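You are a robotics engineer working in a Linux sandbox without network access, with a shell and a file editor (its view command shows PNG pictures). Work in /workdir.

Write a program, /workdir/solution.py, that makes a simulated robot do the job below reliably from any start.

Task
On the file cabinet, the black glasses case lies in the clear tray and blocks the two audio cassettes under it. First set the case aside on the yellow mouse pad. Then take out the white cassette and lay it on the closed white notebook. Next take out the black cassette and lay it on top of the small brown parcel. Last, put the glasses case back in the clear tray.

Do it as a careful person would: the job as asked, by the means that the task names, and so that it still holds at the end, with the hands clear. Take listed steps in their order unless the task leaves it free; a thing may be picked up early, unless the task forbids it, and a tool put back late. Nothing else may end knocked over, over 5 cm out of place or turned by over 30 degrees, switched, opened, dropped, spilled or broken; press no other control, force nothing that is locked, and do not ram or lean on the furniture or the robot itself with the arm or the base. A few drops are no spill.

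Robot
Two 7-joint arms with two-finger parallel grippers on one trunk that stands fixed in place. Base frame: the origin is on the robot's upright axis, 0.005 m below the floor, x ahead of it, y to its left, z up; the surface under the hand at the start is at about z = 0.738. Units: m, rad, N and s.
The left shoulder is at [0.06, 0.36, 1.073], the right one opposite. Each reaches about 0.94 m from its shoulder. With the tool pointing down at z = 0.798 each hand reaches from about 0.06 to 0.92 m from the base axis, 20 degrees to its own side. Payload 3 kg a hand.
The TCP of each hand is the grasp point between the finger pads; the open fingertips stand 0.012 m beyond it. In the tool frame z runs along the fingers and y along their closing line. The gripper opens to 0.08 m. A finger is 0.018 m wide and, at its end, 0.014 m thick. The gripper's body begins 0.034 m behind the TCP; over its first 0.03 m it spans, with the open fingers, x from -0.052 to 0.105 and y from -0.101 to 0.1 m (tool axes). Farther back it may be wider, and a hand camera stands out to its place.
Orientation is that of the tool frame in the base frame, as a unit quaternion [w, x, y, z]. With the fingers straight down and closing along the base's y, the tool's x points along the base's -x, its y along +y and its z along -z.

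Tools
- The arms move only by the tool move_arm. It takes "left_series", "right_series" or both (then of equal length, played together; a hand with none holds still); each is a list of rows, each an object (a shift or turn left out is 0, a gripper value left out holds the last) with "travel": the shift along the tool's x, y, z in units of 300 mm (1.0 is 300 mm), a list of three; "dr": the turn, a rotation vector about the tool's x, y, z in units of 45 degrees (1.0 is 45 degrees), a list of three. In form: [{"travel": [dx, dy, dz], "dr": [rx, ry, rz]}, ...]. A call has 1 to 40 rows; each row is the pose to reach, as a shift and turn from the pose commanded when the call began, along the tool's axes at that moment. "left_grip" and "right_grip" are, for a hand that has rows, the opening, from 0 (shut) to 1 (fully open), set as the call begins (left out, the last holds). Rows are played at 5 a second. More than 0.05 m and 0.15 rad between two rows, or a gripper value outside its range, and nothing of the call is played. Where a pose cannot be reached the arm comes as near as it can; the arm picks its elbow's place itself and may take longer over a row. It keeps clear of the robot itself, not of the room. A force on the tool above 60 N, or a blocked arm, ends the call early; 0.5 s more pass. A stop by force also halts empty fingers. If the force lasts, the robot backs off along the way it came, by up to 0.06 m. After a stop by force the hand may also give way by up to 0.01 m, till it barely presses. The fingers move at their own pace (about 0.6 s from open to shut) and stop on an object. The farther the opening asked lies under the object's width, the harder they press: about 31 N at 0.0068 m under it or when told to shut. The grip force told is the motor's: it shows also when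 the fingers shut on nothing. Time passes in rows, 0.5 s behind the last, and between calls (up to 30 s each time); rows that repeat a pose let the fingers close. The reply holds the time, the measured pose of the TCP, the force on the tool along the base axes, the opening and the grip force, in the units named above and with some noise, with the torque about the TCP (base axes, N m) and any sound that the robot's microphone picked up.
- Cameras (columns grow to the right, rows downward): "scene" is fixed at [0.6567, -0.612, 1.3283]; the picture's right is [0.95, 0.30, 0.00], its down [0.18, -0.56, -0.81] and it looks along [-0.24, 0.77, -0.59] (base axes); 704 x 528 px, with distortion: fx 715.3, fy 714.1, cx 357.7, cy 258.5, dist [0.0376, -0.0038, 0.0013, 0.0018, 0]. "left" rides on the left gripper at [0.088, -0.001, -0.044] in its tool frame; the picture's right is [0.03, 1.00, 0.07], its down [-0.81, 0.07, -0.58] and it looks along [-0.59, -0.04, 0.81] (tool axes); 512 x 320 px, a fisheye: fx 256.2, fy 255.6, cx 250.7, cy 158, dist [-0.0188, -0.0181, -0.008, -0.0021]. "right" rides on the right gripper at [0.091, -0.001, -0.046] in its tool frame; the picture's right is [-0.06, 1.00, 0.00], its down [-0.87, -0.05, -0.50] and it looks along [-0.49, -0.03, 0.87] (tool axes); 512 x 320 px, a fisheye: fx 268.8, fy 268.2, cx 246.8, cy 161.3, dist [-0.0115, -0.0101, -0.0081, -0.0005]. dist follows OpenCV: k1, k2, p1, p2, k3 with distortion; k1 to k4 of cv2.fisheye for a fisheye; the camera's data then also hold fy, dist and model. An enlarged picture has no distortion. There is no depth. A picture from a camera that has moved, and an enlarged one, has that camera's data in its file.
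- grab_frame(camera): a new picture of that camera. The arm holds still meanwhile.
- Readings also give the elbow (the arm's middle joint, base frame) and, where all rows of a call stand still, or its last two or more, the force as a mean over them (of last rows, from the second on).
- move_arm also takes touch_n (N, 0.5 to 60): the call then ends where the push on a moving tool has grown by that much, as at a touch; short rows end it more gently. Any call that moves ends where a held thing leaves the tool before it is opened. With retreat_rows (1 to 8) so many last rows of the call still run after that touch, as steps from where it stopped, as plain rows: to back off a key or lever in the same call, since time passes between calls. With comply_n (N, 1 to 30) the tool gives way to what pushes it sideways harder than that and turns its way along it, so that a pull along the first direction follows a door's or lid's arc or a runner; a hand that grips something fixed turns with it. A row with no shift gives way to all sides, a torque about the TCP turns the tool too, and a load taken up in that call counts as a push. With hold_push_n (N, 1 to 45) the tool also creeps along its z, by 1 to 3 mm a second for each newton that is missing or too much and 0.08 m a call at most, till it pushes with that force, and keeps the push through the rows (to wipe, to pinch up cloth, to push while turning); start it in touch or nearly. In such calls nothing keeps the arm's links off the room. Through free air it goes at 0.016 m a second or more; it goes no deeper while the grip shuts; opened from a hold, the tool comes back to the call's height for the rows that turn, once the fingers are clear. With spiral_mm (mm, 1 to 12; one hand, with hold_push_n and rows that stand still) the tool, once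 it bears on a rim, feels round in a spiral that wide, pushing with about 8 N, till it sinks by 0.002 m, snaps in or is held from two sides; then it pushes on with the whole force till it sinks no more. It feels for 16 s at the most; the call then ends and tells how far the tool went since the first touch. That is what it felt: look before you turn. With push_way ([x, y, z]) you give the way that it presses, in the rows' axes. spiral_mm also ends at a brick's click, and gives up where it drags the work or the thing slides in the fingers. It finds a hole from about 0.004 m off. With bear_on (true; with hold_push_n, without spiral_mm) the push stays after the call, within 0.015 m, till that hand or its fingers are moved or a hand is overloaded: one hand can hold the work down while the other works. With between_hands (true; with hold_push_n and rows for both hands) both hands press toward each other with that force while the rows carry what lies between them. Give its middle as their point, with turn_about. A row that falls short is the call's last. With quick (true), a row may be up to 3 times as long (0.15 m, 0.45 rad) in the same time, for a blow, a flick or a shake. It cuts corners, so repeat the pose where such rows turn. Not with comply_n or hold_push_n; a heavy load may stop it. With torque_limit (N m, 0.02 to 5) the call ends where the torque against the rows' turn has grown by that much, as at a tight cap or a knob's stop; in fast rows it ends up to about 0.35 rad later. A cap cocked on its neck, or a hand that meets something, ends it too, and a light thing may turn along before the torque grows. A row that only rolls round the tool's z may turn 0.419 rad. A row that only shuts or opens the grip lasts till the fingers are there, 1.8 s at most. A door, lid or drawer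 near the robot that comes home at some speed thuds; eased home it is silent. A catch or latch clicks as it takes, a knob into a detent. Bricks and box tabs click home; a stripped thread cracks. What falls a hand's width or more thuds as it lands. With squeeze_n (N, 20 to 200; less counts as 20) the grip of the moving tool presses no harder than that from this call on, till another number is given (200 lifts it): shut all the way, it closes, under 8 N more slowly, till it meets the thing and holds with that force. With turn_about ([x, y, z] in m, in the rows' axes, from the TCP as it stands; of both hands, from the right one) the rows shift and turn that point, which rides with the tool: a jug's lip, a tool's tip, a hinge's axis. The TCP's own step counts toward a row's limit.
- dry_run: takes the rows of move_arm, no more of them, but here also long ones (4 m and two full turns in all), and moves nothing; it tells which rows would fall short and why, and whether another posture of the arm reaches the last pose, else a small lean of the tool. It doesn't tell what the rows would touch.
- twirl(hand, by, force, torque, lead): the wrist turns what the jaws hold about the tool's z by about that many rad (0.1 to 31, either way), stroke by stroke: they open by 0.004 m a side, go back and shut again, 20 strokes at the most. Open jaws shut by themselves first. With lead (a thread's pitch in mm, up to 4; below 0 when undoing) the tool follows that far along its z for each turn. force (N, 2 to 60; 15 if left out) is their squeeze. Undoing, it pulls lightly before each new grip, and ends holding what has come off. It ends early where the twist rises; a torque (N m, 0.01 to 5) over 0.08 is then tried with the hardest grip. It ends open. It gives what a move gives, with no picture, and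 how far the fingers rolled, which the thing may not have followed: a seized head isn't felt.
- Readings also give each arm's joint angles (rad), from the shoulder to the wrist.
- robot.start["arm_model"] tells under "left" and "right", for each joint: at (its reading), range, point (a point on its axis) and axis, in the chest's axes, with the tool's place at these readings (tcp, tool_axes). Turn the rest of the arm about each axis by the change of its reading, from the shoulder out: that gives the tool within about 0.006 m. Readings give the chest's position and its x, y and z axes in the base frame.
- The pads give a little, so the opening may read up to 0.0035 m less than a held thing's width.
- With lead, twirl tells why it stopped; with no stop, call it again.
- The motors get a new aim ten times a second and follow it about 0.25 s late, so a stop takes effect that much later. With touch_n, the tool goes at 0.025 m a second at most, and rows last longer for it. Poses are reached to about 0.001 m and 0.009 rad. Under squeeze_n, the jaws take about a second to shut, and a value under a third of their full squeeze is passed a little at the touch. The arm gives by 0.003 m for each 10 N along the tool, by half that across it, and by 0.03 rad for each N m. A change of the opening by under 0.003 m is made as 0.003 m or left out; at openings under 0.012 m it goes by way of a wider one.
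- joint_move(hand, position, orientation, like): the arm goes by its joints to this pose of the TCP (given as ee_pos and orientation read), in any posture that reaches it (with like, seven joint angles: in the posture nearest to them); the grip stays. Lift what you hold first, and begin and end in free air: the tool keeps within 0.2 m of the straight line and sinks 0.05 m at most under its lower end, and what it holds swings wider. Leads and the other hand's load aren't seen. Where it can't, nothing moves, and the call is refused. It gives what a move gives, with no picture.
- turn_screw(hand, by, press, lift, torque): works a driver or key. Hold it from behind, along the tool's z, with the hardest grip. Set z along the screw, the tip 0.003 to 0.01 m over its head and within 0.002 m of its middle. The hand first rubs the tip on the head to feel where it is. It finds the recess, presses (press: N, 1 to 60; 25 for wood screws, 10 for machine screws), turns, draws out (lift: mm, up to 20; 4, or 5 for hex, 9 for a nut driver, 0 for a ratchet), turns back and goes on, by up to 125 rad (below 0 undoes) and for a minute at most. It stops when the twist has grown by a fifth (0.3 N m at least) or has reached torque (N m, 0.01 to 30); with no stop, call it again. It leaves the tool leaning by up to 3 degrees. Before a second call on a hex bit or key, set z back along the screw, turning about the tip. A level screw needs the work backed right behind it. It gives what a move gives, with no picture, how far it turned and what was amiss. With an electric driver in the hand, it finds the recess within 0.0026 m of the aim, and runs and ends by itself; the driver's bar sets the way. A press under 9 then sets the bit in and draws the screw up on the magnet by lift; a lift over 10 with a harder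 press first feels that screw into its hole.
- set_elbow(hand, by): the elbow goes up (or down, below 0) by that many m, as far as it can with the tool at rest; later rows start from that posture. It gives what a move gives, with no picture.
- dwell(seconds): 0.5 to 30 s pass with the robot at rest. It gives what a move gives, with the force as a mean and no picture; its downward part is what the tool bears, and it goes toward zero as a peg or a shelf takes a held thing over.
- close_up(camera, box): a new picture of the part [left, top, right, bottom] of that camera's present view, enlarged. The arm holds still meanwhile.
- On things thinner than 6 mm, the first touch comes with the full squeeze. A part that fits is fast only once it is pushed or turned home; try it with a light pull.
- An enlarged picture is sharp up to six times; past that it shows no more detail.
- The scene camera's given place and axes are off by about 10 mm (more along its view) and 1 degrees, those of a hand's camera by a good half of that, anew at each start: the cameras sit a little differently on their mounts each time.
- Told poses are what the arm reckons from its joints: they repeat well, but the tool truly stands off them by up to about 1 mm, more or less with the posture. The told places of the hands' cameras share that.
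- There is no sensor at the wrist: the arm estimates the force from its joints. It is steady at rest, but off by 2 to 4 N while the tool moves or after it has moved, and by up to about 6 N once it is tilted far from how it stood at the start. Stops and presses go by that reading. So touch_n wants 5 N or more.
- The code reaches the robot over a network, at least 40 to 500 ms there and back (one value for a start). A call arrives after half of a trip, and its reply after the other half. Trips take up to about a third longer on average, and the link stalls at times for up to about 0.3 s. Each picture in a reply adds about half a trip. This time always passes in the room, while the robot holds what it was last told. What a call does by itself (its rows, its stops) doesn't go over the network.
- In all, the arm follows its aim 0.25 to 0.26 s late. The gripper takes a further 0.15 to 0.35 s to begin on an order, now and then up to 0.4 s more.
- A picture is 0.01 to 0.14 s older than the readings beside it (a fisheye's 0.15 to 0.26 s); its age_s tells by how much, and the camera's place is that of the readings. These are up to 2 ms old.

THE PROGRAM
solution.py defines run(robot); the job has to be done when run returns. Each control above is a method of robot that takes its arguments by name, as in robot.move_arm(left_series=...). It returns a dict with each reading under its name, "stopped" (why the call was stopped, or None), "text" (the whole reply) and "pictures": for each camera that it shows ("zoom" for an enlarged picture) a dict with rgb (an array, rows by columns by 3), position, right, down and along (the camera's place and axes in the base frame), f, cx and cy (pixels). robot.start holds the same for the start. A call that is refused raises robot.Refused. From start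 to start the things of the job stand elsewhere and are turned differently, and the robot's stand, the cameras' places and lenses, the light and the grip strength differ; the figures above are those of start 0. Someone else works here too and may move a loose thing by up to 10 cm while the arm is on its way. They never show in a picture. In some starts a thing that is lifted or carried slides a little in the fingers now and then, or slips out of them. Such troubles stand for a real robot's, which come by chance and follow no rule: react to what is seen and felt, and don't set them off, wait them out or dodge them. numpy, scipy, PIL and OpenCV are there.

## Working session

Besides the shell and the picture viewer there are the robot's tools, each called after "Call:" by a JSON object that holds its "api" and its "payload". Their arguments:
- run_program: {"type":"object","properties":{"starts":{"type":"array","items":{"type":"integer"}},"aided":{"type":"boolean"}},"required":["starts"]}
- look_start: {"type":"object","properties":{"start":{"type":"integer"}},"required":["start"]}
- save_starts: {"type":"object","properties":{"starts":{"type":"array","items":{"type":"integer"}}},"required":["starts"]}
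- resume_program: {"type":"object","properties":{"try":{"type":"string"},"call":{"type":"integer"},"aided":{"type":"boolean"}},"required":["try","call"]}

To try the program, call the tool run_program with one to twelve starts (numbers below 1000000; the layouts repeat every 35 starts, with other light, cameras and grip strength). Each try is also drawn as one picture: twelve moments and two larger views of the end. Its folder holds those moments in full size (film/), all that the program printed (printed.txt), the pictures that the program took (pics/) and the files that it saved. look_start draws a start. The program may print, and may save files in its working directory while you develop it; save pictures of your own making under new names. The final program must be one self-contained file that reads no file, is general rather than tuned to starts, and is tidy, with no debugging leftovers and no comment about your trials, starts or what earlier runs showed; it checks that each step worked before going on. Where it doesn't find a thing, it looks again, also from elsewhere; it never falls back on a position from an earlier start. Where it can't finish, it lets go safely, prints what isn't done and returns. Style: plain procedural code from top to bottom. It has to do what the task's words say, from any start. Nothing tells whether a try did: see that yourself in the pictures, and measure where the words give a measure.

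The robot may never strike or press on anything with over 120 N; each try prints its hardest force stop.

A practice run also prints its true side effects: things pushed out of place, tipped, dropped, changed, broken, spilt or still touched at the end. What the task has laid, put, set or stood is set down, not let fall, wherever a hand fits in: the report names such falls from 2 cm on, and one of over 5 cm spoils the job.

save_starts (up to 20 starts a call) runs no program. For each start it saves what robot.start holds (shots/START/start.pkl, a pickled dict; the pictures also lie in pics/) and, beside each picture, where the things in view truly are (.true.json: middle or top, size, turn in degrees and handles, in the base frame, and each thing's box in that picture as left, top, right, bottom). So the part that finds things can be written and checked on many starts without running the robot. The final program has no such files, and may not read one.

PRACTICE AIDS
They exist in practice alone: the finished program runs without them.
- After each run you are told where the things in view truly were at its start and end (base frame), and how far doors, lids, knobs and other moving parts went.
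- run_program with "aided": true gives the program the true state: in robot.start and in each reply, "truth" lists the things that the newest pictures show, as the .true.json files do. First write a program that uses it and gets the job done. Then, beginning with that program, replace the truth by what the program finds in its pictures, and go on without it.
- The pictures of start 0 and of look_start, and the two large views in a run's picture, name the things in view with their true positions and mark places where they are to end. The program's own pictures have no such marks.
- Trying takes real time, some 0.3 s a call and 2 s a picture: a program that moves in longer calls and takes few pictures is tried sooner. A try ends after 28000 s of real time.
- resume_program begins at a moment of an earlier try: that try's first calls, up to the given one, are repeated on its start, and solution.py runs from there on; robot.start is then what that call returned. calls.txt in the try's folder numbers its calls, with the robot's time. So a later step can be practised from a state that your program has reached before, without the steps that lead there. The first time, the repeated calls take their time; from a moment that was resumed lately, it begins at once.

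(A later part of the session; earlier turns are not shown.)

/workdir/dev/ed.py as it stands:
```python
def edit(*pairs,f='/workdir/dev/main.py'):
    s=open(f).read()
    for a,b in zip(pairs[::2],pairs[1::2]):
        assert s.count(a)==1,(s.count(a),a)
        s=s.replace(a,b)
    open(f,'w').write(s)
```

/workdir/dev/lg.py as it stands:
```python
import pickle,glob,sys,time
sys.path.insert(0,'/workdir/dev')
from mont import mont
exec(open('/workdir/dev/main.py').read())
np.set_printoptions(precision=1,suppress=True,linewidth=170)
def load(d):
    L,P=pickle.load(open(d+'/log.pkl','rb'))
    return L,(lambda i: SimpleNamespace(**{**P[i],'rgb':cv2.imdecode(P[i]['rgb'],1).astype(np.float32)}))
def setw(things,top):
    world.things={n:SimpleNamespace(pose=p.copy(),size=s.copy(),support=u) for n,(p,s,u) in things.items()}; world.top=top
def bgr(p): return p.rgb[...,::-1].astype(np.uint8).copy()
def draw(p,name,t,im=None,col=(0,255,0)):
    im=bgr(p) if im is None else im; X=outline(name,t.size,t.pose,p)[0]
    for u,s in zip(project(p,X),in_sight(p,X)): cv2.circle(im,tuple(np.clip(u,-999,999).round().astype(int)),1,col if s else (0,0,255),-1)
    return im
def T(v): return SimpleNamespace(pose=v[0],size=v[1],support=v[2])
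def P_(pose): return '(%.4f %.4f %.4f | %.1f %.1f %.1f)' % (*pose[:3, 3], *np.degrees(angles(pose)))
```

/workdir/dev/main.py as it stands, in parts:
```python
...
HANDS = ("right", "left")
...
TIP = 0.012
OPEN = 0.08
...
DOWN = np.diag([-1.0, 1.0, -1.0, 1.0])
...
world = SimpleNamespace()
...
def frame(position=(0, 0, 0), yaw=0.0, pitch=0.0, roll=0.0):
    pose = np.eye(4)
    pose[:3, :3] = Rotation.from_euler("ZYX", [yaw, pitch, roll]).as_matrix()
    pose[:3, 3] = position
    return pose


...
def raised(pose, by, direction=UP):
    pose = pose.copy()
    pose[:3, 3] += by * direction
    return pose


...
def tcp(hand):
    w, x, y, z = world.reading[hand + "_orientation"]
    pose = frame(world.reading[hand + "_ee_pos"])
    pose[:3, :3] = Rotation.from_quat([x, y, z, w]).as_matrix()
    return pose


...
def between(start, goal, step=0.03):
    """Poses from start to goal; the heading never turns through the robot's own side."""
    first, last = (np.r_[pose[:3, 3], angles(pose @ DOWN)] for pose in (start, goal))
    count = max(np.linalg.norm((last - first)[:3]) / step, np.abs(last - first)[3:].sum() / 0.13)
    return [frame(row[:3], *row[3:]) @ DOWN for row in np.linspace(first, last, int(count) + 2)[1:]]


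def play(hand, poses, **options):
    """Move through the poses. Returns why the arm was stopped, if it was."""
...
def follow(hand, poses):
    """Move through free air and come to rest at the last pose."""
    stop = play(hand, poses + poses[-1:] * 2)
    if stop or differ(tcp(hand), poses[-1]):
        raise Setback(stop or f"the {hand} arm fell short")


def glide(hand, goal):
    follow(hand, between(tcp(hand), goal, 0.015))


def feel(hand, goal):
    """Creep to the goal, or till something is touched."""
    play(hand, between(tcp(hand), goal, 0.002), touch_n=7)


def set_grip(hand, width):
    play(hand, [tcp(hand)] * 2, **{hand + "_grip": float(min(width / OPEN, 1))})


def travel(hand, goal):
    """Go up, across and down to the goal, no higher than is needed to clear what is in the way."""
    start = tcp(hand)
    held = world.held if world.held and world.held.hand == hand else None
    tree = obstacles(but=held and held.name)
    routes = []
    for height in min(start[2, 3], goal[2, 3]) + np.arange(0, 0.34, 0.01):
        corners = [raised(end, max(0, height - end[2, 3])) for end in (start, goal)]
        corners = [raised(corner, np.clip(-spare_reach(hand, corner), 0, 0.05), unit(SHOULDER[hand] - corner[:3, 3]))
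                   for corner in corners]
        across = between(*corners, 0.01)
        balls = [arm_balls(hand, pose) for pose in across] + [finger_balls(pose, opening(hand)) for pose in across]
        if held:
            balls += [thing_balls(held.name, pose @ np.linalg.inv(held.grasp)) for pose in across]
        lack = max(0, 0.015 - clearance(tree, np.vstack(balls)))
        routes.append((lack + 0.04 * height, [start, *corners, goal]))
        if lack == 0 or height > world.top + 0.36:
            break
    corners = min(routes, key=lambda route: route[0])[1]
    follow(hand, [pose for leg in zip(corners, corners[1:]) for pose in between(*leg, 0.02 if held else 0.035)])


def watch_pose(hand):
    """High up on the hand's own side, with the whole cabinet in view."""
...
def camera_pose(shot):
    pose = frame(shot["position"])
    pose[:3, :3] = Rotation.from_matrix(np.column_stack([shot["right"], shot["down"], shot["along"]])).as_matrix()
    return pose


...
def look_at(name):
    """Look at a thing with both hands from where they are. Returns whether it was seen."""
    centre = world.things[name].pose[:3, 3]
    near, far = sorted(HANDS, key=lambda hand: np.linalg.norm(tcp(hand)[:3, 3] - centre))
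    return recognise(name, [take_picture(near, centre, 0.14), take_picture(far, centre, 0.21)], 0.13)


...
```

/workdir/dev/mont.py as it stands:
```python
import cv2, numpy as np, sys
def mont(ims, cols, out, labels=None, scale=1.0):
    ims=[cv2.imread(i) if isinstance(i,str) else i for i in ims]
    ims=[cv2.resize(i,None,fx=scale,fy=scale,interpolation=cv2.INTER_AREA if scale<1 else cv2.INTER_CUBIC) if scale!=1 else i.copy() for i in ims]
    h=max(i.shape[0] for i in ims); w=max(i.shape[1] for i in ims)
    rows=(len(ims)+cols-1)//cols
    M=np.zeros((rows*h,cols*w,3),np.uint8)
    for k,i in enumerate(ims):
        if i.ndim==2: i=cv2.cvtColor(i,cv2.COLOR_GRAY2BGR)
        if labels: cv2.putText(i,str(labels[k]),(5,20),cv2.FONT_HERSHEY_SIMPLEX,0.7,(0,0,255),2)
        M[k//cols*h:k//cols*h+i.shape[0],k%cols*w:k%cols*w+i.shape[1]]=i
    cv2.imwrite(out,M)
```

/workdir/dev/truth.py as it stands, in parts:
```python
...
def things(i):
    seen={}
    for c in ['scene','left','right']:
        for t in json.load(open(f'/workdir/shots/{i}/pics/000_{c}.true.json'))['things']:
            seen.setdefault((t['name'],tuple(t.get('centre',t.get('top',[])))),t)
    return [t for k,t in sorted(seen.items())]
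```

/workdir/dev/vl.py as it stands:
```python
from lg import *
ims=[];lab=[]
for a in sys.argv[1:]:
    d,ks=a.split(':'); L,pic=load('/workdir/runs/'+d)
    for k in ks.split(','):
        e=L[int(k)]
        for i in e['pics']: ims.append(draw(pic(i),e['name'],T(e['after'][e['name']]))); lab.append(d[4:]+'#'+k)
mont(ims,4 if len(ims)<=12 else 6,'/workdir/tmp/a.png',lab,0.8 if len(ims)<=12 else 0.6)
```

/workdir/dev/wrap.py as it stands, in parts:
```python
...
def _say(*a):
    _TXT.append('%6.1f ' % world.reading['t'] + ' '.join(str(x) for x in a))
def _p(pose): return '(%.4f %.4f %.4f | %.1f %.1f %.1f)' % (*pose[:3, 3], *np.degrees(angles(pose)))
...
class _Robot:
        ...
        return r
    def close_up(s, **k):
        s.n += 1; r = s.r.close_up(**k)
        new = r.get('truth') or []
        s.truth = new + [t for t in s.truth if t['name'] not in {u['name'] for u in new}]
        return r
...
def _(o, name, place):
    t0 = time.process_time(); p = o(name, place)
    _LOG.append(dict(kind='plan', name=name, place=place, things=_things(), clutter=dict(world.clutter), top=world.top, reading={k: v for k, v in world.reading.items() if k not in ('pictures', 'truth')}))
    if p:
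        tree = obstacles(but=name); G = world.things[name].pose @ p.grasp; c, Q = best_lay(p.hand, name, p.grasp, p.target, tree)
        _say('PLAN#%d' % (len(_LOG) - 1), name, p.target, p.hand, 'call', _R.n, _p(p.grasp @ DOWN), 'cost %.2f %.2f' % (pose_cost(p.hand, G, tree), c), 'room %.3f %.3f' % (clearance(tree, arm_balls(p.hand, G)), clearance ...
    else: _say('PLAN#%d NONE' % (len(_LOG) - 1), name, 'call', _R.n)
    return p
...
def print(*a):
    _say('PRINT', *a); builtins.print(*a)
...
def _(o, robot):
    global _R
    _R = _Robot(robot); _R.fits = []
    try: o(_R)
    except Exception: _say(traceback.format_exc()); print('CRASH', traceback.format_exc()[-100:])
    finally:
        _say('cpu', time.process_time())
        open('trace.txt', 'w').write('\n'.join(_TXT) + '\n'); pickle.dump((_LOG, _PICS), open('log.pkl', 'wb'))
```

```bash
cd /workdir/runs; for s in 44 47 50 46; do echo "== $s"; grep -m1 -B7 -A4 "fell short" 011_start$s/trace.txt | cut -c1-150; done
```

```text
== 44
 408.3   see#44 case 0.97 (0.5046 -0.0274 0.7517 | 133.1 -1.1 0.0) L 0.163  ERR [-1 -1  1] yaw 0 tilt 0
 408.3   see#45 tray 0.78 (0.7561 -0.0257 0.7519 | 42.7 0.0 0.0) L 0.207  ERR [ 0 -1  0] yaw -0 tilt 0
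 408.3 PLAN#46 case tray right call 218 (0.0000 -0.0050 0.0020 | 0.0 0.0 0.0) cost 0.22 0.01 room 0.046 0.018 finger 0.0103 0.1s
 419.3   see#47 case 0.97 (0.5035 -0.0256 0.7533 | 133.2 0.2 0.0) L 0.161  ERR [ 1 -1  2] yaw 0 tilt 0
 427.9   feel [ 0.  -0.3  0.3] 
 430.3   grip 0.0707 of 0.0620 force 46.8 call 225
 430.3   carry height 0.065
 434.4 PRINT Trying the glasses case again: the right arm fell short
 435.6   carry height 0.064
 446.6   feel [-0.4  0.4 27.1]  the force on th
 456.2   see#48 case 0.95 (0.5040 -0.0240 0.7531 | 133.0 -0.0 0.0) L 0.161  ERR [ 1 -1  2] yaw 0 tilt 0
 456.2   see#49 tray 0.80 (0.7557 -0.0257 0.7519 | 42.6 0.0 0.0) L 0.208  ERR [-1  0  0] yaw -0 tilt 0
== 47
 245.1   see#31 parcel 0.98 (0.7018 0.2158 0.7656 | -41.2 0.0 0.0) L 0.128  ERR [0 0 1] yaw -0 tilt 0
 245.1 PLAN#32 black parcel right call 158 (0.0200 -0.0000 0.0110 | 180.0 -17.2 0.0) cost 0.13 0.32 room 0.012 0.047 finger -0.0048 0.1s
 256.8   see#33 black 1.00 (0.7913 -0.0588 0.7479 | -129.7 -0.5 -0.2) L 0.100  ERR [0 0 0] yaw 0 tilt 0
 261.4   feel [ 0.5 -0.7  0.9] 
 263.6   feel [-0.1  0.9  0. ] 
 265.6   grip 0.0632 of 0.0640 force 25.7 call 167
 265.6   carry height 0.090
 268.4 PRINT Trying the black cassette again: the right arm fell short
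 269.4   carry height 0.076
 279.0   feel [ 0.3  0.3 23.2]  the force on th
 291.8   see#34 black 0.99 (0.7893 -0.0594 0.7480 | -130.4 -0.5 -0.3) L 0.100  ERR [ 0 -1  0] yaw -0 tilt 0
 291.8   see#35 parcel 0.98 (0.7014 0.2163 0.7656 | -41.1 0.0 0.0) L 0.128  ERR [-1  0  1] yaw -0 tilt 0
== 50
 278.4   see#31 parcel 0.99 (0.7200 0.1121 0.7691 | -52.5 0.0 0.0) L 0.129  ERR [0 0 1] yaw -0 tilt 0
 278.4 PLAN#32 black parcel right call 158 (0.0000 0.0000 0.0101 | 180.0 -5.7 0.0) cost 0.08 0.40 room 0.012 0.048 finger 0.0028 0.1s
 291.8   see#33 black 0.99 (0.7522 -0.1755 0.7518 | -139.8 -0.5 -0.2) L 0.100  ERR [0 1 0] yaw 0 tilt 0
 297.4   feel [ 0.6 -0.1 -0.6] 
 300.0   feel [ 0.6  0.3 -0.4] 
 302.1   grip 0.0629 of 0.0640 force 58.8 call 167
 302.1   carry height 0.090
 305.6 PRINT Trying the black cassette again: the right arm fell short
 306.8   carry height 0.075
 306.8   STOP call 170 stopped in row 5 (right hand): the held thing left the tool; the comma []
 316.0   feel [ 0.5 -0.6 27.4]  the force on th
 326.1   see#34 black 0.98 (0.7317 -0.0375 0.7531 | -136.8 -1.0 -15.4) L 0.100 MOVED 0.042 ERR [1 0 0] yaw 0 tilt 16
== 46
 313.3   see#43 case 0.97 (0.5122 -0.1157 0.7589 | 141.2 0.5 0.0) L 0.153  ERR [-1  0  0] yaw 0 tilt 1
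 320.3   feel [ 0.6 -0.7  0.4] 
 322.0   grip 0.0658 of 0.0591 force 55.0 call 209
 322.0   carry height 0.063
 326.6   see#44 tray 0.82 (0.7611 -0.0798 0.7604 | 51.4 0.0 0.0) L 0.194  ERR [ 0  0 -1] yaw 0 tilt 0
 326.6   aim#45 0.81 (0.0001 -0.0001 -0.0020 | 0.0 3.9 -6.9) w 0.0658 ERR [ 0  0 -2] yaw 1 tilt 3
 331.8   feel [-2.2 -0.7 46. ] 
 333.8 PRINT Trying the glasses case again: the right arm fell short
 334.8   carry height 0.063
 345.7   feel [ 0.5 -0.4 27.1]  the force on th
 354.1   see#46 case 0.95 (0.5134 -0.1163 0.7589 | 139.6 0.6 0.0) L 0.154  ERR [-2  0  0] yaw -0 tilt 1
 354.1   see#47 tray 0.79 (0.7588 -0.0786 0.7604 | 50.7 0.0 0.0) L 0.195  ERR [ 0  3 -1] yaw -0 tilt 0
```

```bash
cd /workdir/runs; sed -n '222,229p' 011_start44/calls.txt | cut -c1-300; echo; sed -n '167,171p' 011_start47/calls.txt | cut -c1-300; grep -B12 -A3 -m1 "did not get" 011_start44/trace.txt | cut -c1-150; grep -m1 -B10 "fell short" 011_start46/trace.txt | head -4| cut -c1-150
```

```text
222 420.3 s close_up
223 422.6 s move_arm
224 427.9 s move_arm
225 430.3 s move_arm
226 434.4 s move_arm
227 435.6 s move_arm
228 439.6 s move_arm
229 446.6 s move_arm

167 265.6 s move_arm
168 268.4 s move_arm
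169 269.4 s move_arm
170 272.1 s move_arm
171 279.0 s move_arm
 326.1   grip 0.0629 of 0.0640 force 48.4 call 169
 326.1   carry height 0.090
 330.8   see#34 parcel 0.96 (0.7990 0.1965 0.7584 | -0.1 0.0 0.0) L 0.129  ERR [0 0 0] yaw -0 tilt 0
 330.8   aim#35 0.99 (0.0009 -0.0002 0.0008 | -0.0 -0.2 -0.9) w 0.0629 ERR [0 0 1] yaw -0 tilt 1
 340.1   feel [ 1.  -0.2 11.3]  the force on th
 345.9   see#36 black 0.99 (0.8004 0.1954 0.7940 | 179.6 -0.0 0.1) L 0.100  ERR [0 0 1] yaw -0 tilt 0
 345.9   see#37 parcel 0.86 (0.7998 0.1961 0.7584 | -0.3 0.0 0.0) L 0.129  ERR [0 0 0] yaw -0 tilt 0
 382.4   see#40 case 0.97 (0.5037 -0.0261 0.7526 | 133.2 -0.4 0.0) L 0.162  ERR [ 0 -1  2] yaw 0 tilt 0
 382.4   see#41 tray 0.81 (0.7549 -0.0242 0.7519 | 42.6 0.0 0.0) L 0.206  ERR [0 1 0] yaw -0 tilt 0
 382.4 PLAN#42 case tray right call 205 (0.0000 -0.0050 0.0020 | 180.0 0.0 0.0) cost 0.18 0.01 room 0.047 0.018 finger 0.0111 0.1s
 397.3   see#43 case 0.97 (0.5045 -0.0272 0.7519 | 133.2 -0.9 0.0) L 0.163  ERR [-1 -1  1] yaw 0 tilt 0
 403.1   feel [ 1.7 -1.3 32. ] 
 403.1 PRINT Trying the glasses case again: the fingers did not get round the glasses case
 408.3   see#44 case 0.97 (0.5046 -0.0274 0.7517 | 133.1 -1.1 0.0) L 0.163  ERR [-1 -1  1] yaw 0 tilt 0
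 408.3   see#45 tray 0.78 (0.7561 -0.0257 0.7519 | 42.7 0.0 0.0) L 0.207  ERR [ 0 -1  0] yaw -0 tilt 0
 408.3 PLAN#46 case tray right call 218 (0.0000 -0.0050 0.0020 | 0.0 0.0 0.0) cost 0.22 0.01 room 0.046 0.018 finger 0.0103 0.1s
 302.4   see#40 case 0.97 (0.5120 -0.1148 0.7593 | 141.2 0.3 0.0) L 0.153  ERR [0 0 0] yaw 0 tilt 1
 302.4   see#41 tray 0.78 (0.7582 -0.0803 0.7604 | 50.9 0.0 0.0) L 0.196  ERR [-2  2 -1] yaw -0 tilt 0
 302.4 PLAN#42 case tray right call 202 (0.0000 -0.0050 0.0020 | 180.0 0.0 0.0) cost 0.12 0.03 room 0.040 0.019 finger 0.0088 0.1s
 313.3   see#43 case 0.97 (0.5122 -0.1157 0.7589 | 141.2 0.5 0.0) L 0.153  ERR [-1  0  0] yaw 0 tilt 1
```

View /workdir/runs/011_start47/film.png

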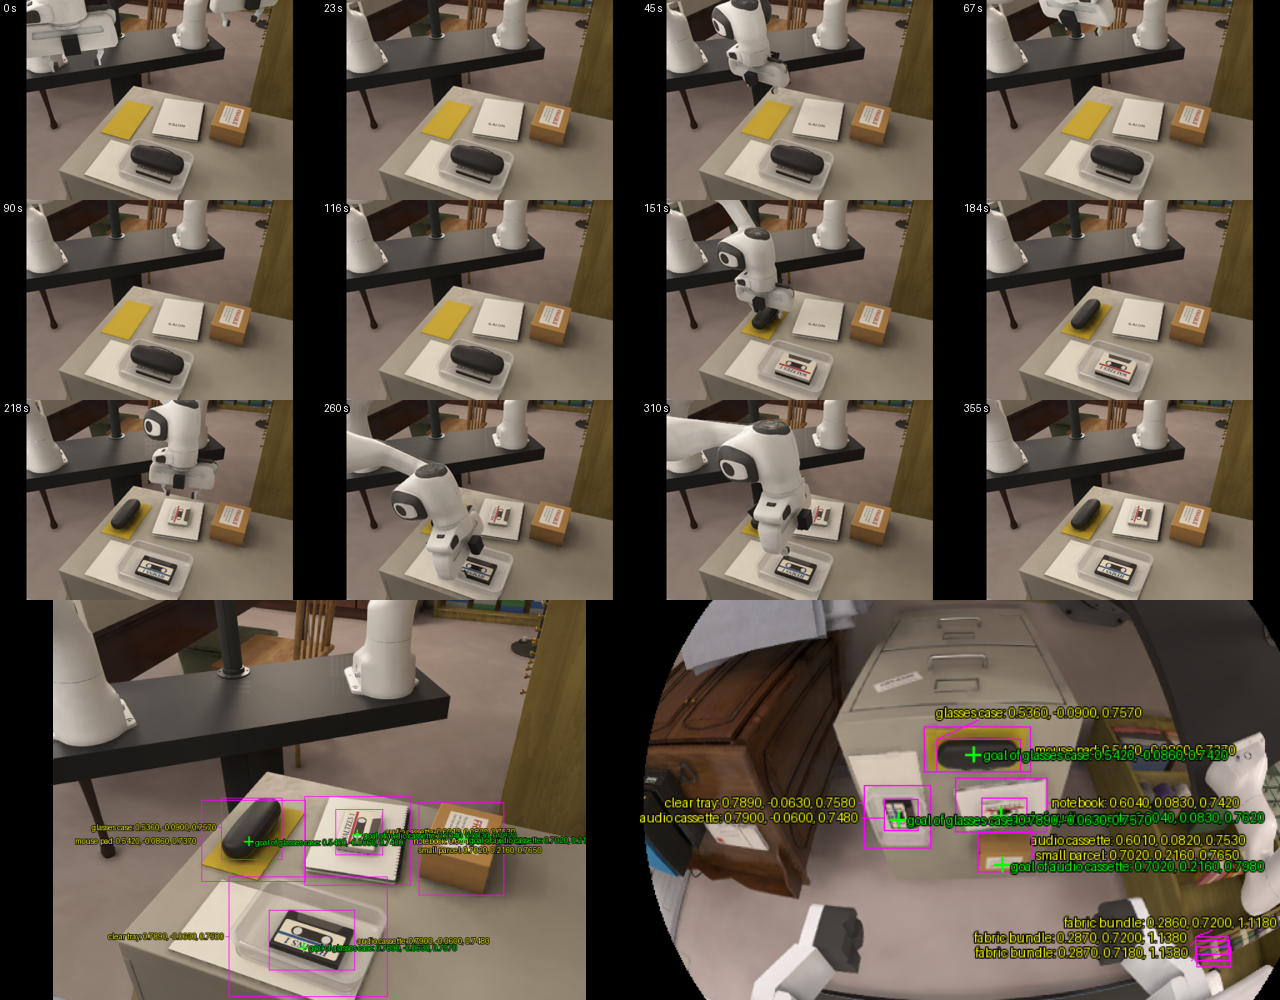

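```bash
cd /workdir; cat > solution.py <<'E'
def run(robot):
    print('\n'.join(l for l in robot.start['text'].split('\n') if not l.startswith(('left','chest'))))
E
grep -n " 403.1 s" runs/011_start44/calls.txt; grep -n " 331.8 s" runs/011_start46/calls.txt
```

```text
211:211 403.1 s move_arm
217:217 331.8 s move_arm
```

Call:
{"api": "resume_program", "payload": {"try": "011_start47", "call": 168}}

```text
start 47: the program ran to its end; ended at 268 s after 0 calls; force stops 0; side effects: cassette is still touched; picture: runs/012_start47/film.png
truly, at the start (base frame, m): glasses case middle [0.788, -0.056, 0.783], turned -130.0 degrees; mouse pad middle [0.542, -0.086, 0.737], turned -40.0 degrees; audio cassette middle [0.788, -0.056, 0.759], turned -130.0 degrees; notebook middle [0.604, 0.083, 0.742], turned -121.0 degrees; audio cassette middle [0.788, -0.056, 0.748], turned -130.0 degrees; small parcel middle [0.702, 0.216, 0.765], turned -41.0 degrees; clear tray middle [0.786, -0.059, 0.758], turned -40.0 degrees; writing pad middle [0.766, -0.103, 0.737], turned -40.0 degrees
truly, at the end (base frame, m): glasses case middle [0.536, -0.09, 0.757], turned 140.0 degrees; mouse pad middle [0.542, -0.086, 0.737], turned -40.0 degrees; audio cassette middle [0.601, 0.082, 0.753], turned 149.0 degrees; notebook middle [0.604, 0.083, 0.742], turned -121.0 degrees; audio cassette middle [0.757, 0.04, 0.818], turned -131.0 degrees; small parcel middle [0.702, 0.216, 0.765], turned -41.0 degrees; clear tray middle [0.789, -0.063, 0.758], turned -41.0 degrees; writing pad middle [0.766, -0.103, 0.737], turned -40.0 degrees
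t: 268.4
right_ee_pos: [0.7446, 0.0252, 0.8278]
right_orientation: [0.131, -0.419, 0.896, 0.066]
right_force: [0.6, -0.5, 0.8]
right_moment: [-0.05, 0.0, -0.04]
right_gripper_width: 0.0632
right_grip_force: 26.2
right_joint angles: [2.859, -1.723, -1.56, 1.271, -1.745, 1.244, 0.12]
right_elbow: [0.383, -0.3681, 1.026]
right hand out of reach, approached as far as the arm can: row 9 (row 9: joint 1, 2 at its end (1 is at the shoulder); short by 0.011 m and 0.0 rad)
right joints allow a turn about the tool's z of: [1.92, -3.665]
```

```bash
cd /workdir/dev; cat > ja.py <<'E'
from lg import *
np.set_printoptions(precision=2)
for d in sorted(glob.glob('/workdir/runs/'+sys.argv[1])):
    L,pic=load(d); P=[e for e in L if e['kind']=='plan']; seen=set(); s=d[-7:]
    for e in P:
        if (e['name'],e['place']) in seen: continue
        seen.add((e['name'],e['place'])); s+=' | R%s L%s'%(np.array(e['reading']['right_joint angles'][:3]),np.array(e['reading']['left_joint angles'][:3]))
    print(s)
print(e['reading']['right_joint angles'],e['reading']['left_joint angles'])
E
python ja.py '011_start4[4567]'
```

```text
start44 | R[-0.33 -0.99  0.23] L[ 0.85 -1.19 -0.54] | R[ 0.5  -1.03 -0.34] L[ 0.85 -1.19 -0.54] | R[ 1.21 -1.42 -0.68] L[ 0.86 -1.19 -0.55] | R[ 1.22 -1.42 -0.68] L[ 0.6  -1.08 -0.4 ]
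start45 | R[-0.25 -0.97  0.18] L[ 0.73 -1.13 -0.48] | R[ 0.53 -1.05 -0.36] L[ 0.73 -1.13 -0.48] | R[ 1.25 -1.46 -0.68] L[ 0.76 -1.14 -0.49] | R[ 1.3  -1.49 -0.69] L[ 0.63 -1.09 -0.42]
start46 | R[-0.22 -0.97  0.15] L[ 0.78 -1.15 -0.5 ] | R[ 0.51 -1.04 -0.35] L[ 0.78 -1.15 -0.51] | R[ 0.78 -1.14 -0.51] L[ 0.78 -1.16 -0.51] | R[ 1.25 -1.45 -0.68] L[ 0.78 -1.15 -0.51]
start47 | R[-0.41 -1.01  0.29] L[ 0.7  -1.11 -0.46] | R[ 0.37 -1.   -0.26] L[ 0.7  -1.12 -0.46] | R[ 1.23 -1.44 -0.68] L[ 0.7  -1.12 -0.46]
[2.852, -1.569, -1.599, 1.105, -1.55, 1.421, -0.045] [0.703, -1.117, -0.461, 2.655, -0.351, 1.321, -0.253]
```

```bash
cd /workdir; cat > solution.py <<'E'
def run(robot):
    def show(r,h): print(r['t'],r[h+'_joint angles'],r[h+'_elbow'],r[h+'_ee_pos'],r['stopped'],r['text'].split('chest axes')[-1].split('\n')[1:3])
    show(robot.start,'right')
    for k in range(2): show(robot.set_elbow(hand='right',by=0.3),'right')
    s=robot.start; show(s,'left')
    show(robot.joint_move(hand='left',position=s['left_ee_pos'],orientation=s['left_orientation'],like=[0,-1,0,2.6,0,1.3,0]),'left')
E
```

```text
(no output)
```

Call:
{"api": "resume_program", "payload": {"try": "011_start47", "call": 158}}

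```text
start 47: the program ran to its end; ended at 255 s after 3 calls; force stops 0; side effects: none; picture: runs/013_start47/film.png
truly, at the start (base frame, m): glasses case middle [0.788, -0.056, 0.783], turned -130.0 degrees; mouse pad middle [0.542, -0.086, 0.737], turned -40.0 degrees; audio cassette middle [0.788, -0.056, 0.759], turned -130.0 degrees; notebook middle [0.604, 0.083, 0.742], turned -121.0 degrees; audio cassette middle [0.788, -0.056, 0.748], turned -130.0 degrees; small parcel middle [0.702, 0.216, 0.765], turned -41.0 degrees; clear tray middle [0.786, -0.059, 0.758], turned -40.0 degrees; writing pad middle [0.766, -0.103, 0.737], turned -40.0 degrees
truly, at the end (base frame, m): glasses case middle [0.536, -0.09, 0.757], turned 140.0 degrees; mouse pad middle [0.542, -0.086, 0.737], turned -40.0 degrees; audio cassette middle [0.601, 0.082, 0.753], turned 149.0 degrees; notebook middle [0.604, 0.083, 0.742], turned -121.0 degrees; audio cassette middle [0.791, -0.059, 0.748], turned -130.0 degrees; small parcel middle [0.702, 0.216, 0.765], turned -41.0 degrees; clear tray middle [0.791, -0.063, 0.758], turned -39.0 degrees; fabric bundle middle [0.287, 0.718, 1.158], turned -41.0 degrees; fabric bundle middle [0.287, 0.72, 1.138], turned -38.0 degrees; fabric bundle middle [0.286, 0.72, 1.118], turned -40.0 degrees
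250.5 [1.225, -1.435, -0.681, 2.597, -0.721, 1.604, 0.038] [0.006, -0.664, 1.179] [0.3606, -0.3246, 1.1698] None []
252.6 [0.278, -0.986, -0.192, 2.662, -0.002, 1.257, -0.682] [-0.1459, -0.4349, 1.315] [0.3608, -0.3242, 1.1699] None []
253.7 [0.12, -0.967, -0.08, 2.66, 0.113, 1.264, -0.794] [-0.1509, -0.392, 1.32] [0.361, -0.3242, 1.1699] None []
250.5 [0.705, -1.117, -0.461, 2.655, -0.353, 1.321, -0.251] [-0.1081, 0.551, 1.2781] [0.3597, 0.3241, 1.1695] None []
255.0 [0.45, -1.03, -0.3, 2.667, -0.154, 1.264, -0.445] [-0.1369, 0.4819, 1.3027] [0.36, 0.3242, 1.169] None []
```

```bash
cd /workdir/dev; cat > tt.py <<'E'
from lg import *
np.set_printoptions(precision=3)
L,pic=load('/workdir/runs/'+sys.argv[1]); last={}
for k,e in enumerate(L):
    T=e.get('truth',[]); cs=sorted([t for t in T if t['name']=='audio cassette'],key=lambda t:t['centre'][2])
    for n,t in [(t['name'],t) for t in T if t['name']=='clear tray']+[('c%d'%i,t) for i,t in enumerate(cs) if len(cs)==2 or len(sys.argv)>2]:
        v=np.r_[t['centre'],t['yaw']/1000]
        if n not in last or np.abs(v-last[n]).max()>0.0015: print(k,e['kind'],e.get('name'),n,v,t.get('tilt')); last[n]=v
E
python tt.py 011_start47; sed -n '/PLAN#12/,/PLAN#32/p' ../runs/011_start47/trace.txt | cut -c1-170; sed -n '/PLAN#12/,/PLAN#34/p' ../runs/011_start42/trace.txt | cut -c1-170
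```

```text
0 survey None clear tray [ 0.786 -0.059  0.758 -0.04 ] 0
0 survey None c0 [ 0.788 -0.056  0.748 -0.13 ] 0
0 survey None c1 [ 0.788 -0.056  0.759 -0.13 ] 0
14 recognise pad clear tray [ 0.791 -0.063  0.758 -0.039] 0
14 recognise pad c0 [ 0.791 -0.059  0.748 -0.13 ] 0
14 recognise pad c1 [ 0.791 -0.059  0.759 -0.13 ] 0
24 recognise notebook c1 [0.601 0.082 0.78  0.149] 1
26 recognise white c1 [0.601 0.082 0.753 0.149] 0
34 recognise black clear tray [ 0.789 -0.063  0.758 -0.041] 0
 116.0 PLAN#12 case pad right call 72 (0.0000 -0.0050 0.0020 | 180.0 0.0 0.0) cost 0.18 0.13 room 0.039 0.047 finger 0.0026 0.0s
 128.1   see#13 case 0.98 (0.7884 -0.0555 0.7827 | -129.8 -0.6 0.0) L 0.148  ERR [-1  0  0] yaw 0 tilt 0
 135.0   feel [0.4 0.3 3.7] 
 137.0   grip 0.0649 of 0.0571 force 25.1 call 79
 137.0   carry height 0.059
 141.5   see#14 pad 0.98 (0.5413 -0.0858 0.7370 | -39.6 0.0 0.0) L 0.185  ERR [-1  0  0] yaw 0 tilt 0
 141.5   aim#15 0.81 (-0.0005 -0.0019 -0.0047 | -0.1 0.4 -5.8) w 0.0644 ERR [-2  0 -2] yaw 0 tilt 5
 148.3   feel [-0.7  0.6 11.9]  the force on th
 153.2   see#16 case 0.95 (0.5368 -0.0910 0.7560 | 140.5 -0.3 0.0) L 0.148  ERR [-1  0 -1] yaw 0 tilt 0
 153.2   see#17 pad 0.99 (0.5412 -0.0863 0.7370 | -39.7 0.0 0.0) L 0.186  ERR [ 0 -1  0] yaw 0 tilt 0
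 179.8   see#20 white 0.99 (0.7911 -0.0594 0.7581 | -129.6 -0.0 -0.2) L 0.100  ERR [ 0  0 -1] yaw 0 tilt 0
 179.8   see#21 notebook 0.88 (0.6012 0.0813 0.7418 | -30.7 0.0 0.0) L 0.193  ERR [-2 -3  0] yaw 0 tilt 0
 179.8 PLAN#22 white notebook right call 114 (0.0000 0.0000 0.0101 | 180.0 -5.7 0.0) cost 0.03 0.14 room 0.023 0.022 finger -0.0000 0.1s
 192.2   see#23 white 0.99 (0.7911 -0.0590 0.7585 | -129.7 -0.2 -0.1) L 0.100  ERR [0 0 0] yaw 0 tilt 0
 196.6   feel [ 0.6 -0.1  0.9] 
 199.3   feel [ 0.  -0.   0.1] 
 201.2   grip 0.0632 of 0.0640 force 25.6 call 123
 201.2   carry height 0.067
 205.9   see#24 notebook 0.88 (0.6017 0.0808 0.7418 | -30.9 0.0 0.0) L 0.193  ERR [-1 -3  0] yaw 0 tilt 0
 205.9   aim#25 0.93 (0.0000 0.0000 -0.0029 | -0.1 0.4 -0.1) w 0.0629 ERR [ 0  0 -1] yaw 0 tilt 1
 213.2   feel [ 0.7  0.1 10.9]  the force on th
 217.9   see#26 white 1.00 (0.6011 0.0814 0.7522 | 148.9 -0.2 0.0) L 0.100  ERR [ 0  0 -1] yaw -0 tilt 0
 217.9   see#27 notebook 0.94 (0.6008 0.0815 0.7418 | -30.9 0.0 0.0) L 0.191  ERR [-2 -3  0] yaw 0 tilt 0
 245.1   see#30 black 0.99 (0.7916 -0.0593 0.7472 | -129.7 -0.3 -0.2) L 0.100  ERR [ 0  1 -1] yaw 0 tilt 0
 245.1   see#31 parcel 0.98 (0.7018 0.2158 0.7656 | -41.2 0.0 0.0) L 0.128  ERR [0 0 1] yaw -0 tilt 0
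 245.1 PLAN#32 black parcel right call 158 (0.0200 -0.0000 0.0110 | 180.0 -17.2 0.0) cost 0.13 0.32 room 0.012 0.047 finger -0.0048 0.1s
 115.3 PLAN#12 case pad right call 74 (0.0000 -0.0050 0.0020 | 180.0 0.0 0.0) cost 0.02 0.14 room 0.042 0.044 finger 0.0016 0.0s
 126.8   see#13 case 0.96 (0.7554 -0.0602 0.7780 | -130.5 -0.0 0.0) L 0.145  ERR [-1  1  1] yaw 1 tilt 0
 133.5   feel [0.5 0.2 2.4] 
 135.4   grip 0.0632 of 0.0561 force 57.8 call 81
 135.4   carry height 0.060
 139.9   see#14 pad 0.97 (0.5083 -0.0858 0.7309 | -40.6 0.0 0.0) L 0.184  ERR [0 0 0] yaw 0 tilt 0
 139.9   aim#15 0.83 (-0.0022 -0.0002 -0.0037 | -0.3 1.4 -3.0) w 0.0625 ERR [-1  1 -2] yaw -0 tilt 3
 146.7   feel [ 0.2 -0.1 10.3]  the force on th
 151.3   see#16 case 0.98 (0.5052 -0.0902 0.7496 | 140.0 0.3 0.0) L 0.146  ERR [-2  0 -1] yaw 0 tilt 0
 151.3   see#17 pad 0.99 (0.5085 -0.0862 0.7309 | -40.7 0.0 0.0) L 0.185  ERR [1 0 0] yaw 0 tilt 0
 176.3   see#20 white 1.00 (0.7580 -0.0623 0.7543 | -130.9 -0.0 -0.1) L 0.100  ERR [0 0 1] yaw 0 tilt 0
 176.3   see#21 notebook 0.98 (0.5543 0.0649 0.7357 | -44.8 0.0 0.0) L 0.208  ERR [ 0 -2  0] yaw 0 tilt 0
 176.3 PLAN#22 white notebook right call 116 (0.0000 0.0000 0.0095 | 180.0 0.0 0.0) cost 0.02 0.18 room 0.025 0.015 finger 0.0025 0.1s
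 188.5   see#23 white 0.99 (0.7581 -0.0626 0.7538 | -131.0 -0.5 -0.0) L 0.100  ERR [0 0 1] yaw 0 tilt 0
 192.7   feel [-0.5 -0.3  0.5] 
 195.4   feel [ 0.4  0.5 -0. ] 
 197.1   grip 0.0629 of 0.0640 force 58.0 call 125
 197.1   carry height 0.069
 197.1   STOP call 126 stopped in row 6 (right hand): the held thing left the tool; the comma []
 199.1 PRINT Trying the white cassette again: stopped in row 6 (right hand): the held thing left the tool; the commanded pose is now the measured one
 204.1   see#24 white 0.99 (0.7448 -0.0607 0.7538 | -133.9 -0.5 -0.5) L 0.100 MOVED 0.060 ERR [0 0 1] yaw 0 tilt 0
 204.1   see#25 notebook 0.97 (0.5546 0.0648 0.7357 | -44.8 0.0 0.0) L 0.209  ERR [ 0 -2  0] yaw 0 tilt 0
 204.1 PLAN#26 white notebook right call 134 (0.0000 0.0000 0.0095 | 180.0 0.0 0.0) cost 0.02 0.18 room 0.024 0.015 finger 0.0002 0.2s
 209.1   see#27 white 0.99 (0.7452 -0.0607 0.7539 | -133.8 -0.5 -0.1) L 0.100  ERR [0 0 1] yaw 0 tilt 0
 213.0   feel [ 1.4  0.4 14.6]  the force on th
 215.6   feel [ 0.7  0.8 19. ]  the force on th
 215.6 PRINT Trying the white cassette again: the fingers did not get round the white cassette
 219.8   see#28 white 0.99 (0.7448 -0.0592 0.7538 | -133.3 -0.4 -0.1) L 0.100  ERR [0 1 1] yaw -0 tilt 0
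 219.8   see#29 notebook 0.97 (0.5549 0.0649 0.7357 | -44.7 0.0 0.0) L 0.210  ERR [ 0 -2  0] yaw 0 tilt 0
 219.8 PLAN#30 white notebook right call 149 (-0.0150 0.0000 0.0095 | 180.0 0.0 0.0) cost 0.02 0.20 room 0.025 0.040 finger -0.0005 0.1s
 224.0   see#31 white 0.99 (0.7447 -0.0592 0.7538 | -133.4 -0.5 -0.1) L 0.100  ERR [0 1 1] yaw -0 tilt 0
 228.0   feel [ 1.2  0.8 14.8]  the force on th
 230.8   feel [ 1.   0.1 18.9]  the force on th
 230.8 PRINT Trying the white cassette again: the fingers did not get round the white cassette
 235.0   see#32 white 0.99 (0.7454 -0.0582 0.7538 | -132.7 -0.4 -0.1) L 0.100  ERR [0 0 1] yaw 0 tilt 0
 235.0   see#33 notebook 0.97 (0.5548 0.0649 0.7357 | -44.8 0.0 0.0) L 0.209  ERR [ 0 -2  0] yaw 0 tilt 0
 235.0 PLAN#34 white notebook right call 164 (0.0000 0.0000 0.0107 | 180.0 -11.5 0.0) cost 0.02 0.20 room 0.022 0.018 finger -0.0007 0.1s
```

```bash
cd /workdir/dev; python - <<'E'
from ed import edit
edit('''    follow(hand, [pose for leg in zip(corners, corners[1:]) for pose in between(*leg, 0.02 if held else 0.035)])
''','''    follow(hand, [pose for leg in zip(corners, corners[1:]) for pose in between(*leg, 0.02 if held else 0.035)])
    if abs(world.reading[hand + "_joint angles"][2]) > 0.25:  # a sagging elbow winds the shoulder up
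        world.reading = world.robot.set_elbow(hand=hand, by=0.3)
''')
edit('''    def close_up(s, **k):''','''    def set_elbow(s, **k):
        s.n += 1; r = s.r.set_elbow(**k); q = r[k['hand'] + '_joint angles']
        if abs(q[2]) > 0.5 or r['stopped']: _say('  elbow', q[:3], r['stopped'])
        return r
    def close_up(s, **k):''',
'''clutter=dict(world.clutter), top=world.top,''','''clutter=dict(world.clutter), top=world.top, correction=world.correction, mount=world.mount,''',
'''    try: o(_R)
''','''    try:
        if 'RESUME' in globals():
            e = pickle.load(open('/workdir/runs/%s/log.pkl' % RESUME[0], 'rb'))[0][RESUME[1]]
            _R.start = {**robot.start, 'pictures': {h: robot.grab_frame(camera=h)['pictures'][h] for h in HANDS}}
            world.robot, world.reading, world.held, world.top, world.clutter, world.failed_grips = _R, _R.start, None, e['top'], e['clutter'], []
            world.things = {n: SimpleNamespace(pose=p, size=s, support=u) for n, (p, s, u) in e['things'].items()}
            world.mount = {h: np.linalg.inv(tcp(h)) @ camera_pose(_R.start['pictures'][h]) for h in HANDS}
            if 'correction' in e: world.correction = e['correction']
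            else:
                C = [[float(x) for x in l.split('(')[1].split(')')[0].replace('|', '').split()] for l in open('/workdir/runs/%s/trace.txt' % RESUME[0]) if 'calib' in l]
                world.correction = {h: frame(c[:3], *np.radians(c[3:])) for h, c in zip(HANDS, C)}
            experiment()
        else: o(_R)
''',f='wrap.py')
E
cat > x1.py <<'E'
RESUME=('011_start42',26)
def tr():
    look_at('tray'); look_at('white')
    print([(t['name'][:5],np.round(t['centre'],4).tolist()[:2],t['yaw']) for t in _R.truth if t['name'] in ('clear tray','audio cassette','writing pad')])
    rel=np.linalg.inv(world.things['tray'].pose)@world.things['white'].pose; print('rel',_p(rel)); return rel
def experiment():
    hand='right'
    for goal in (0,0.012,0):
        rel=tr(); w=world.things['white']; T=world.things['tray'].pose
        pose=w.pose@frame([0,0,0.0055+TIP],np.pi)@DOWN
        set_grip(hand,0.0); travel(hand,raised(pose,0.03)); feel(hand,raised(pose,-0.008)); print(world.reading['right_force'])
        play(hand,between(tcp(hand),raised(tcp(hand),goal-rel[1,3],T[:3,1]),0.002)); print(world.reading['right_force'])
        glide(hand,raised(tcp(hand),0.08)); set_grip(hand,OPEN)
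    tr()
E
cat main.py wrap.py x1.py > ../solution.py
```

```text
(no output)
```

Call:
{"api": "resume_program", "payload": {"try": "011_start42", "call": 134, "aided": true}}

```text
start 42: the program ran to its end; ended at 251 s after 37 calls; force stops 0; side effects: audio cassette was let fall 4 cm into its place; picture: runs/014_start42/film.png
truly, at the start (base frame, m): glasses case middle [0.754, -0.06, 0.777], turned -131.0 degrees; mouse pad middle [0.508, -0.086, 0.731], turned -41.0 degrees; audio cassette middle [0.755, -0.06, 0.753], turned -131.0 degrees; notebook middle [0.556, 0.066, 0.736], turned -135.0 degrees; audio cassette middle [0.755, -0.06, 0.742], turned -131.0 degrees; small parcel middle [0.659, 0.201, 0.759], turned -60.0 degrees; clear tray middle [0.753, -0.064, 0.752], turned -41.0 degrees; supplement bottle middle [0.701, 0.359, 0.782], turned 174.0 degrees; writing pad middle [0.732, -0.107, 0.731], turned -41.0 degrees
truly, at the end (base frame, m): glasses case middle [0.504, -0.089, 0.751], turned 140.0 degrees; mouse pad middle [0.508, -0.086, 0.731], turned -41.0 degrees; audio cassette middle [0.753, -0.07, 0.753], turned -134.0 degrees; notebook middle [0.556, 0.066, 0.736], turned -135.0 degrees; audio cassette middle [0.76, -0.062, 0.742], turned -131.0 degrees; small parcel middle [0.659, 0.201, 0.759], turned -60.0 degrees; clear tray middle [0.761, -0.067, 0.752], turned -41.0 degrees; writing pad middle [0.735, -0.107, 0.731], turned -41.0 degrees; file cabinet top drawer top [0.698, 0.081, 0.729], turned -131.0 degrees; supplement bottle middle [0.701, 0.359, 0.782], turned 174.0 degrees
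[('audio', [0.745, -0.061], -134.0), ('audio', [0.758, -0.063], -131.0), ('clear', [0.759, -0.068], -41.0), ('writi', [0.734, -0.108], -41.0)]
rel (-0.0036 0.0150 0.0014 | 176.6 -0.6 -0.5)
[0.1, 1.1, 3.1]
[-1.3, 1.5, 4.1]
[('audio', [0.748, -0.066], -134.0), ('audio', [0.759, -0.063], -131.0), ('clear', [0.76, -0.068], -41.0), ('writi', [0.734, -0.108], -41.0)]
rel (-0.0049 0.0103 0.0011 | 176.6 -0.5 0.1)
[0.1, 0.9, 0.9]
[-0.2, 1.4, 1.9]
[('audio', [0.747, -0.065], -134.0), ('audio', [0.759, -0.062], -131.0), ('clear', [0.76, -0.068], -41.0), ('writi', [0.735, -0.108], -41.0)]
rel (-0.0061 0.0114 0.0011 | 176.4 -0.5 0.0)
[0.1, 0.4, 2.2]
[-0.8, 1.4, 1.2]
[('audio', [0.753, -0.07], -134.0), ('audio', [0.76, -0.062], -131.0), ('clear', [0.761, -0.067], -41.0), ('writi', [0.735, -0.107], -41.0)]
rel (-0.0074 0.0046 0.0011 | 176.4 -0.5 0.1)
```

```bash
cd /workdir/dev; cat > x1.py <<'E'
RESUME=('011_start47',32); NM='black'
def tr():
    look_at('tray'); look_at(NM)
    rel=np.linalg.inv(world.things['tray'].pose)@world.things[NM].pose
    print([(t['name'][:5],np.round(t['centre'],4).tolist()[:2],t['yaw']) for t in _R.truth if t['name'] in ('clear tray','writing pad')],'rel',_p(rel)); return rel
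def experiment():
    hand='right'
    for goal,n in ((0.012,5),(0,5),(-0.012,3),(0,3),(0.012,10),(0,10)):
        rel=tr(); w=world.things[NM]; T=world.things['tray'].pose
        pose=w.pose@frame([0,0,0.0055+TIP],np.pi)@DOWN
        set_grip(hand,0.02); travel(hand,raised(pose,0.03)); feel(hand,raised(pose,-0.008))
        play(hand,between(tcp(hand),raised(tcp(hand),goal-rel[1,3],T[:3,1]),0.001),hold_push_n=n); print(goal,n,world.reading['right_force'],world.reading['stopped'])
        glide(hand,raised(tcp(hand),0.08)); set_grip(hand,OPEN)
    tr()
E
cat main.py wrap.py x1.py > ../solution.py
```

```text
(no output)
```

Call:
{"api": "resume_program", "payload": {"try": "011_start47", "call": 158, "aided": true}}

```text
start 47: the program ran to its end; ended at 358 s after 68 calls; force stops 0; side effects: none; picture: runs/015_start47/film.png
truly, at the start (base frame, m): glasses case middle [0.788, -0.056, 0.783], turned -130.0 degrees; mouse pad middle [0.542, -0.086, 0.737], turned -40.0 degrees; audio cassette middle [0.788, -0.056, 0.759], turned -130.0 degrees; notebook middle [0.604, 0.083, 0.742], turned -121.0 degrees; audio cassette middle [0.788, -0.056, 0.748], turned -130.0 degrees; small parcel middle [0.702, 0.216, 0.765], turned -41.0 degrees; clear tray middle [0.786, -0.059, 0.758], turned -40.0 degrees; writing pad middle [0.766, -0.103, 0.737], turned -40.0 degrees
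truly, at the end (base frame, m): glasses case middle [0.536, -0.09, 0.757], turned 140.0 degrees; mouse pad middle [0.542, -0.086, 0.737], turned -40.0 degrees; audio cassette middle [0.601, 0.082, 0.753], turned 149.0 degrees; notebook middle [0.604, 0.083, 0.742], turned -121.0 degrees; audio cassette middle [0.793, -0.061, 0.748], turned -130.0 degrees; small parcel middle [0.702, 0.216, 0.765], turned -41.0 degrees; clear tray middle [0.791, -0.063, 0.758], turned -39.0 degrees; writing pad middle [0.766, -0.103, 0.737], turned -40.0 degrees
[('clear', [0.791, -0.063], -39.0)] rel (0.0103 -0.0029 -0.0126 | -176.8 -0.3 -0.1)
0.012 5 [1.7, -1.6, 6.3] None
[('clear', [0.791, -0.063], -39.0), ('writi', [0.766, -0.103], -40.0)] rel (0.0056 0.0167 -0.0118 | 179.8 -0.3 -0.4)
0 5 [-3.0, -0.3, 4.6] None
[('clear', [0.791, -0.063], -39.0), ('writi', [0.766, -0.103], -40.0)] rel (0.0060 -0.0006 -0.0118 | 179.7 -0.4 -0.3)
-0.012 3 [-0.8, 2.0, 2.7] None
[('clear', [0.791, -0.063], -39.0), ('writi', [0.766, -0.103], -40.0)] rel (0.0050 -0.0110 -0.0117 | 179.7 -0.3 -0.3)
0 3 [0.4, -1.3, 3.1] None
[('clear', [0.791, -0.063], -39.0), ('writi', [0.766, -0.103], -40.0)] rel (0.0045 -0.0012 -0.0118 | 179.7 -0.3 -0.2)
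0.012 10 [2.2, -2.5, 8.1] None
[('clear', [0.791, -0.063], -39.0), ('writi', [0.766, -0.103], -40.0)] rel (0.0053 0.0115 -0.0119 | 179.6 -0.3 -0.4)
0 10 [-4.2, 2.6, 12.0] None
[('clear', [0.791, -0.063], -39.0), ('writi', [0.766, -0.103], -40.0)] rel (0.0043 0.0006 -0.0117 | 179.5 -0.2 -0.3)
```

```bash
cd /workdir/runs; for d in 010_* 011_*; do echo -n "${d#*start}: "; grep "see#.* tray" $d/trace.txt | head -4 | awk '{printf "%s ", $4; s=$0; sub(/.*ERR/,"",s); sub(/tilt.*/,"",s); gsub(/ +/," ",s); printf "%s| ", s}'; echo; done; cd ../dev; python vl.py 015_start47:0,2 011_start46:41,44 011_start48:5 011_start43:5
```

```text
14: 0.80  [0 1 0] yaw 0 | 0.75  [-5 1 0] yaw 0 | 0.79  [-3 0 0] yaw 0 | 0.79  [1 0 0] yaw 0 | 
16: 0.84  [ 0 2 -1] yaw -0 | 0.84  [-1 0 -1] yaw -0 | 0.77  [-2 1 -1] yaw 0 | 0.85  [ 0 0 -1] yaw 0 | 
2: 0.80  [0 1 0] yaw 0 | 0.75  [-1 2 0] yaw 0 | 0.69  [-1 0 0] yaw 0 | 0.77  [-1 1 0] yaw 0 | 
3: 0.83  [ 1 1 -2] yaw -0 | 0.83  [ 0 1 -2] yaw 0 | 0.75  [ 1 2 -2] yaw 0 | 0.78  [ 1 1 -2] yaw 0 | 
5: 0.82  [0 1 1] yaw -0 | 0.74  [-1 0 1] yaw -0 | 0.76  [0 0 1] yaw -0 | 0.74  [-1 0 1] yaw -0 | 
6: 0.76  [ 0 2 -1] yaw -2 | 
35: 0.82  [-1 2 0] yaw -0 | 0.82  [-1 2 0] yaw -1 | 0.82  [-1 1 0] yaw 0 | 0.83  [-1 1 0] yaw -0 | 
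39: 0.81  [ 0 -1 -1] yaw -1 | 0.79  [ 0 -1 -1] yaw -1 | 0.77  [-1 2 -1] yaw 1 | 0.77  [ 1 0 -1] yaw -1 | 
42: 0.80  [0 1 1] yaw 1 | 
43: 0.84  [-2 0 0] yaw 1 | 0.83  [-2 -1 0] yaw 1 | 0.72  [-1 -1 0] yaw 0 | 0.77  [-1 -1 0] yaw -0 | 
44: 0.78  [-5 2 0] yaw -0 | 0.81  [0 1 0] yaw -0 | 0.78  [ 0 -1 0] yaw -0 | 0.80  [-1 0 0] yaw -0 | 
45: 0.81  [-1 0 0] yaw -0 | 0.79  [0 0 0] yaw -0 | 0.78  [ 0 -1 0] yaw -0 | 0.78  [0 1 0] yaw -0 | 
46: 0.79  [-5 4 -1] yaw 0 | 0.78  [-2 2 -1] yaw -0 | 0.82  [ 0 0 -1] yaw 0 | 0.79  [ 0 3 -1] yaw -0 | 
47: 0.79  [-7 2 1] yaw -1 | 
48: 0.80  [-10 2 1] yaw -0 | 0.79  [-10 2 1] yaw -0 | 0.73  [-1 1 1] yaw -0 | 0.78  [-1 1 1] yaw -0 | 
50: 0.84  [0 2 1] yaw 0 | 
54: 0.79  [0 0 0] yaw -0 | 0.82  [0 0 0] yaw -0 | 0.77  [0 0 0] yaw 0 | 0.79  [ 1 -1 0] yaw 0 | 
6: 0.78  [ 0 2 -1] yaw -2 | 0.76  [-2 1 -1] yaw -1 | 0.75  [-1 1 -1] yaw 0 | 0.79  [ 0 0 -1] yaw -0 | 
```

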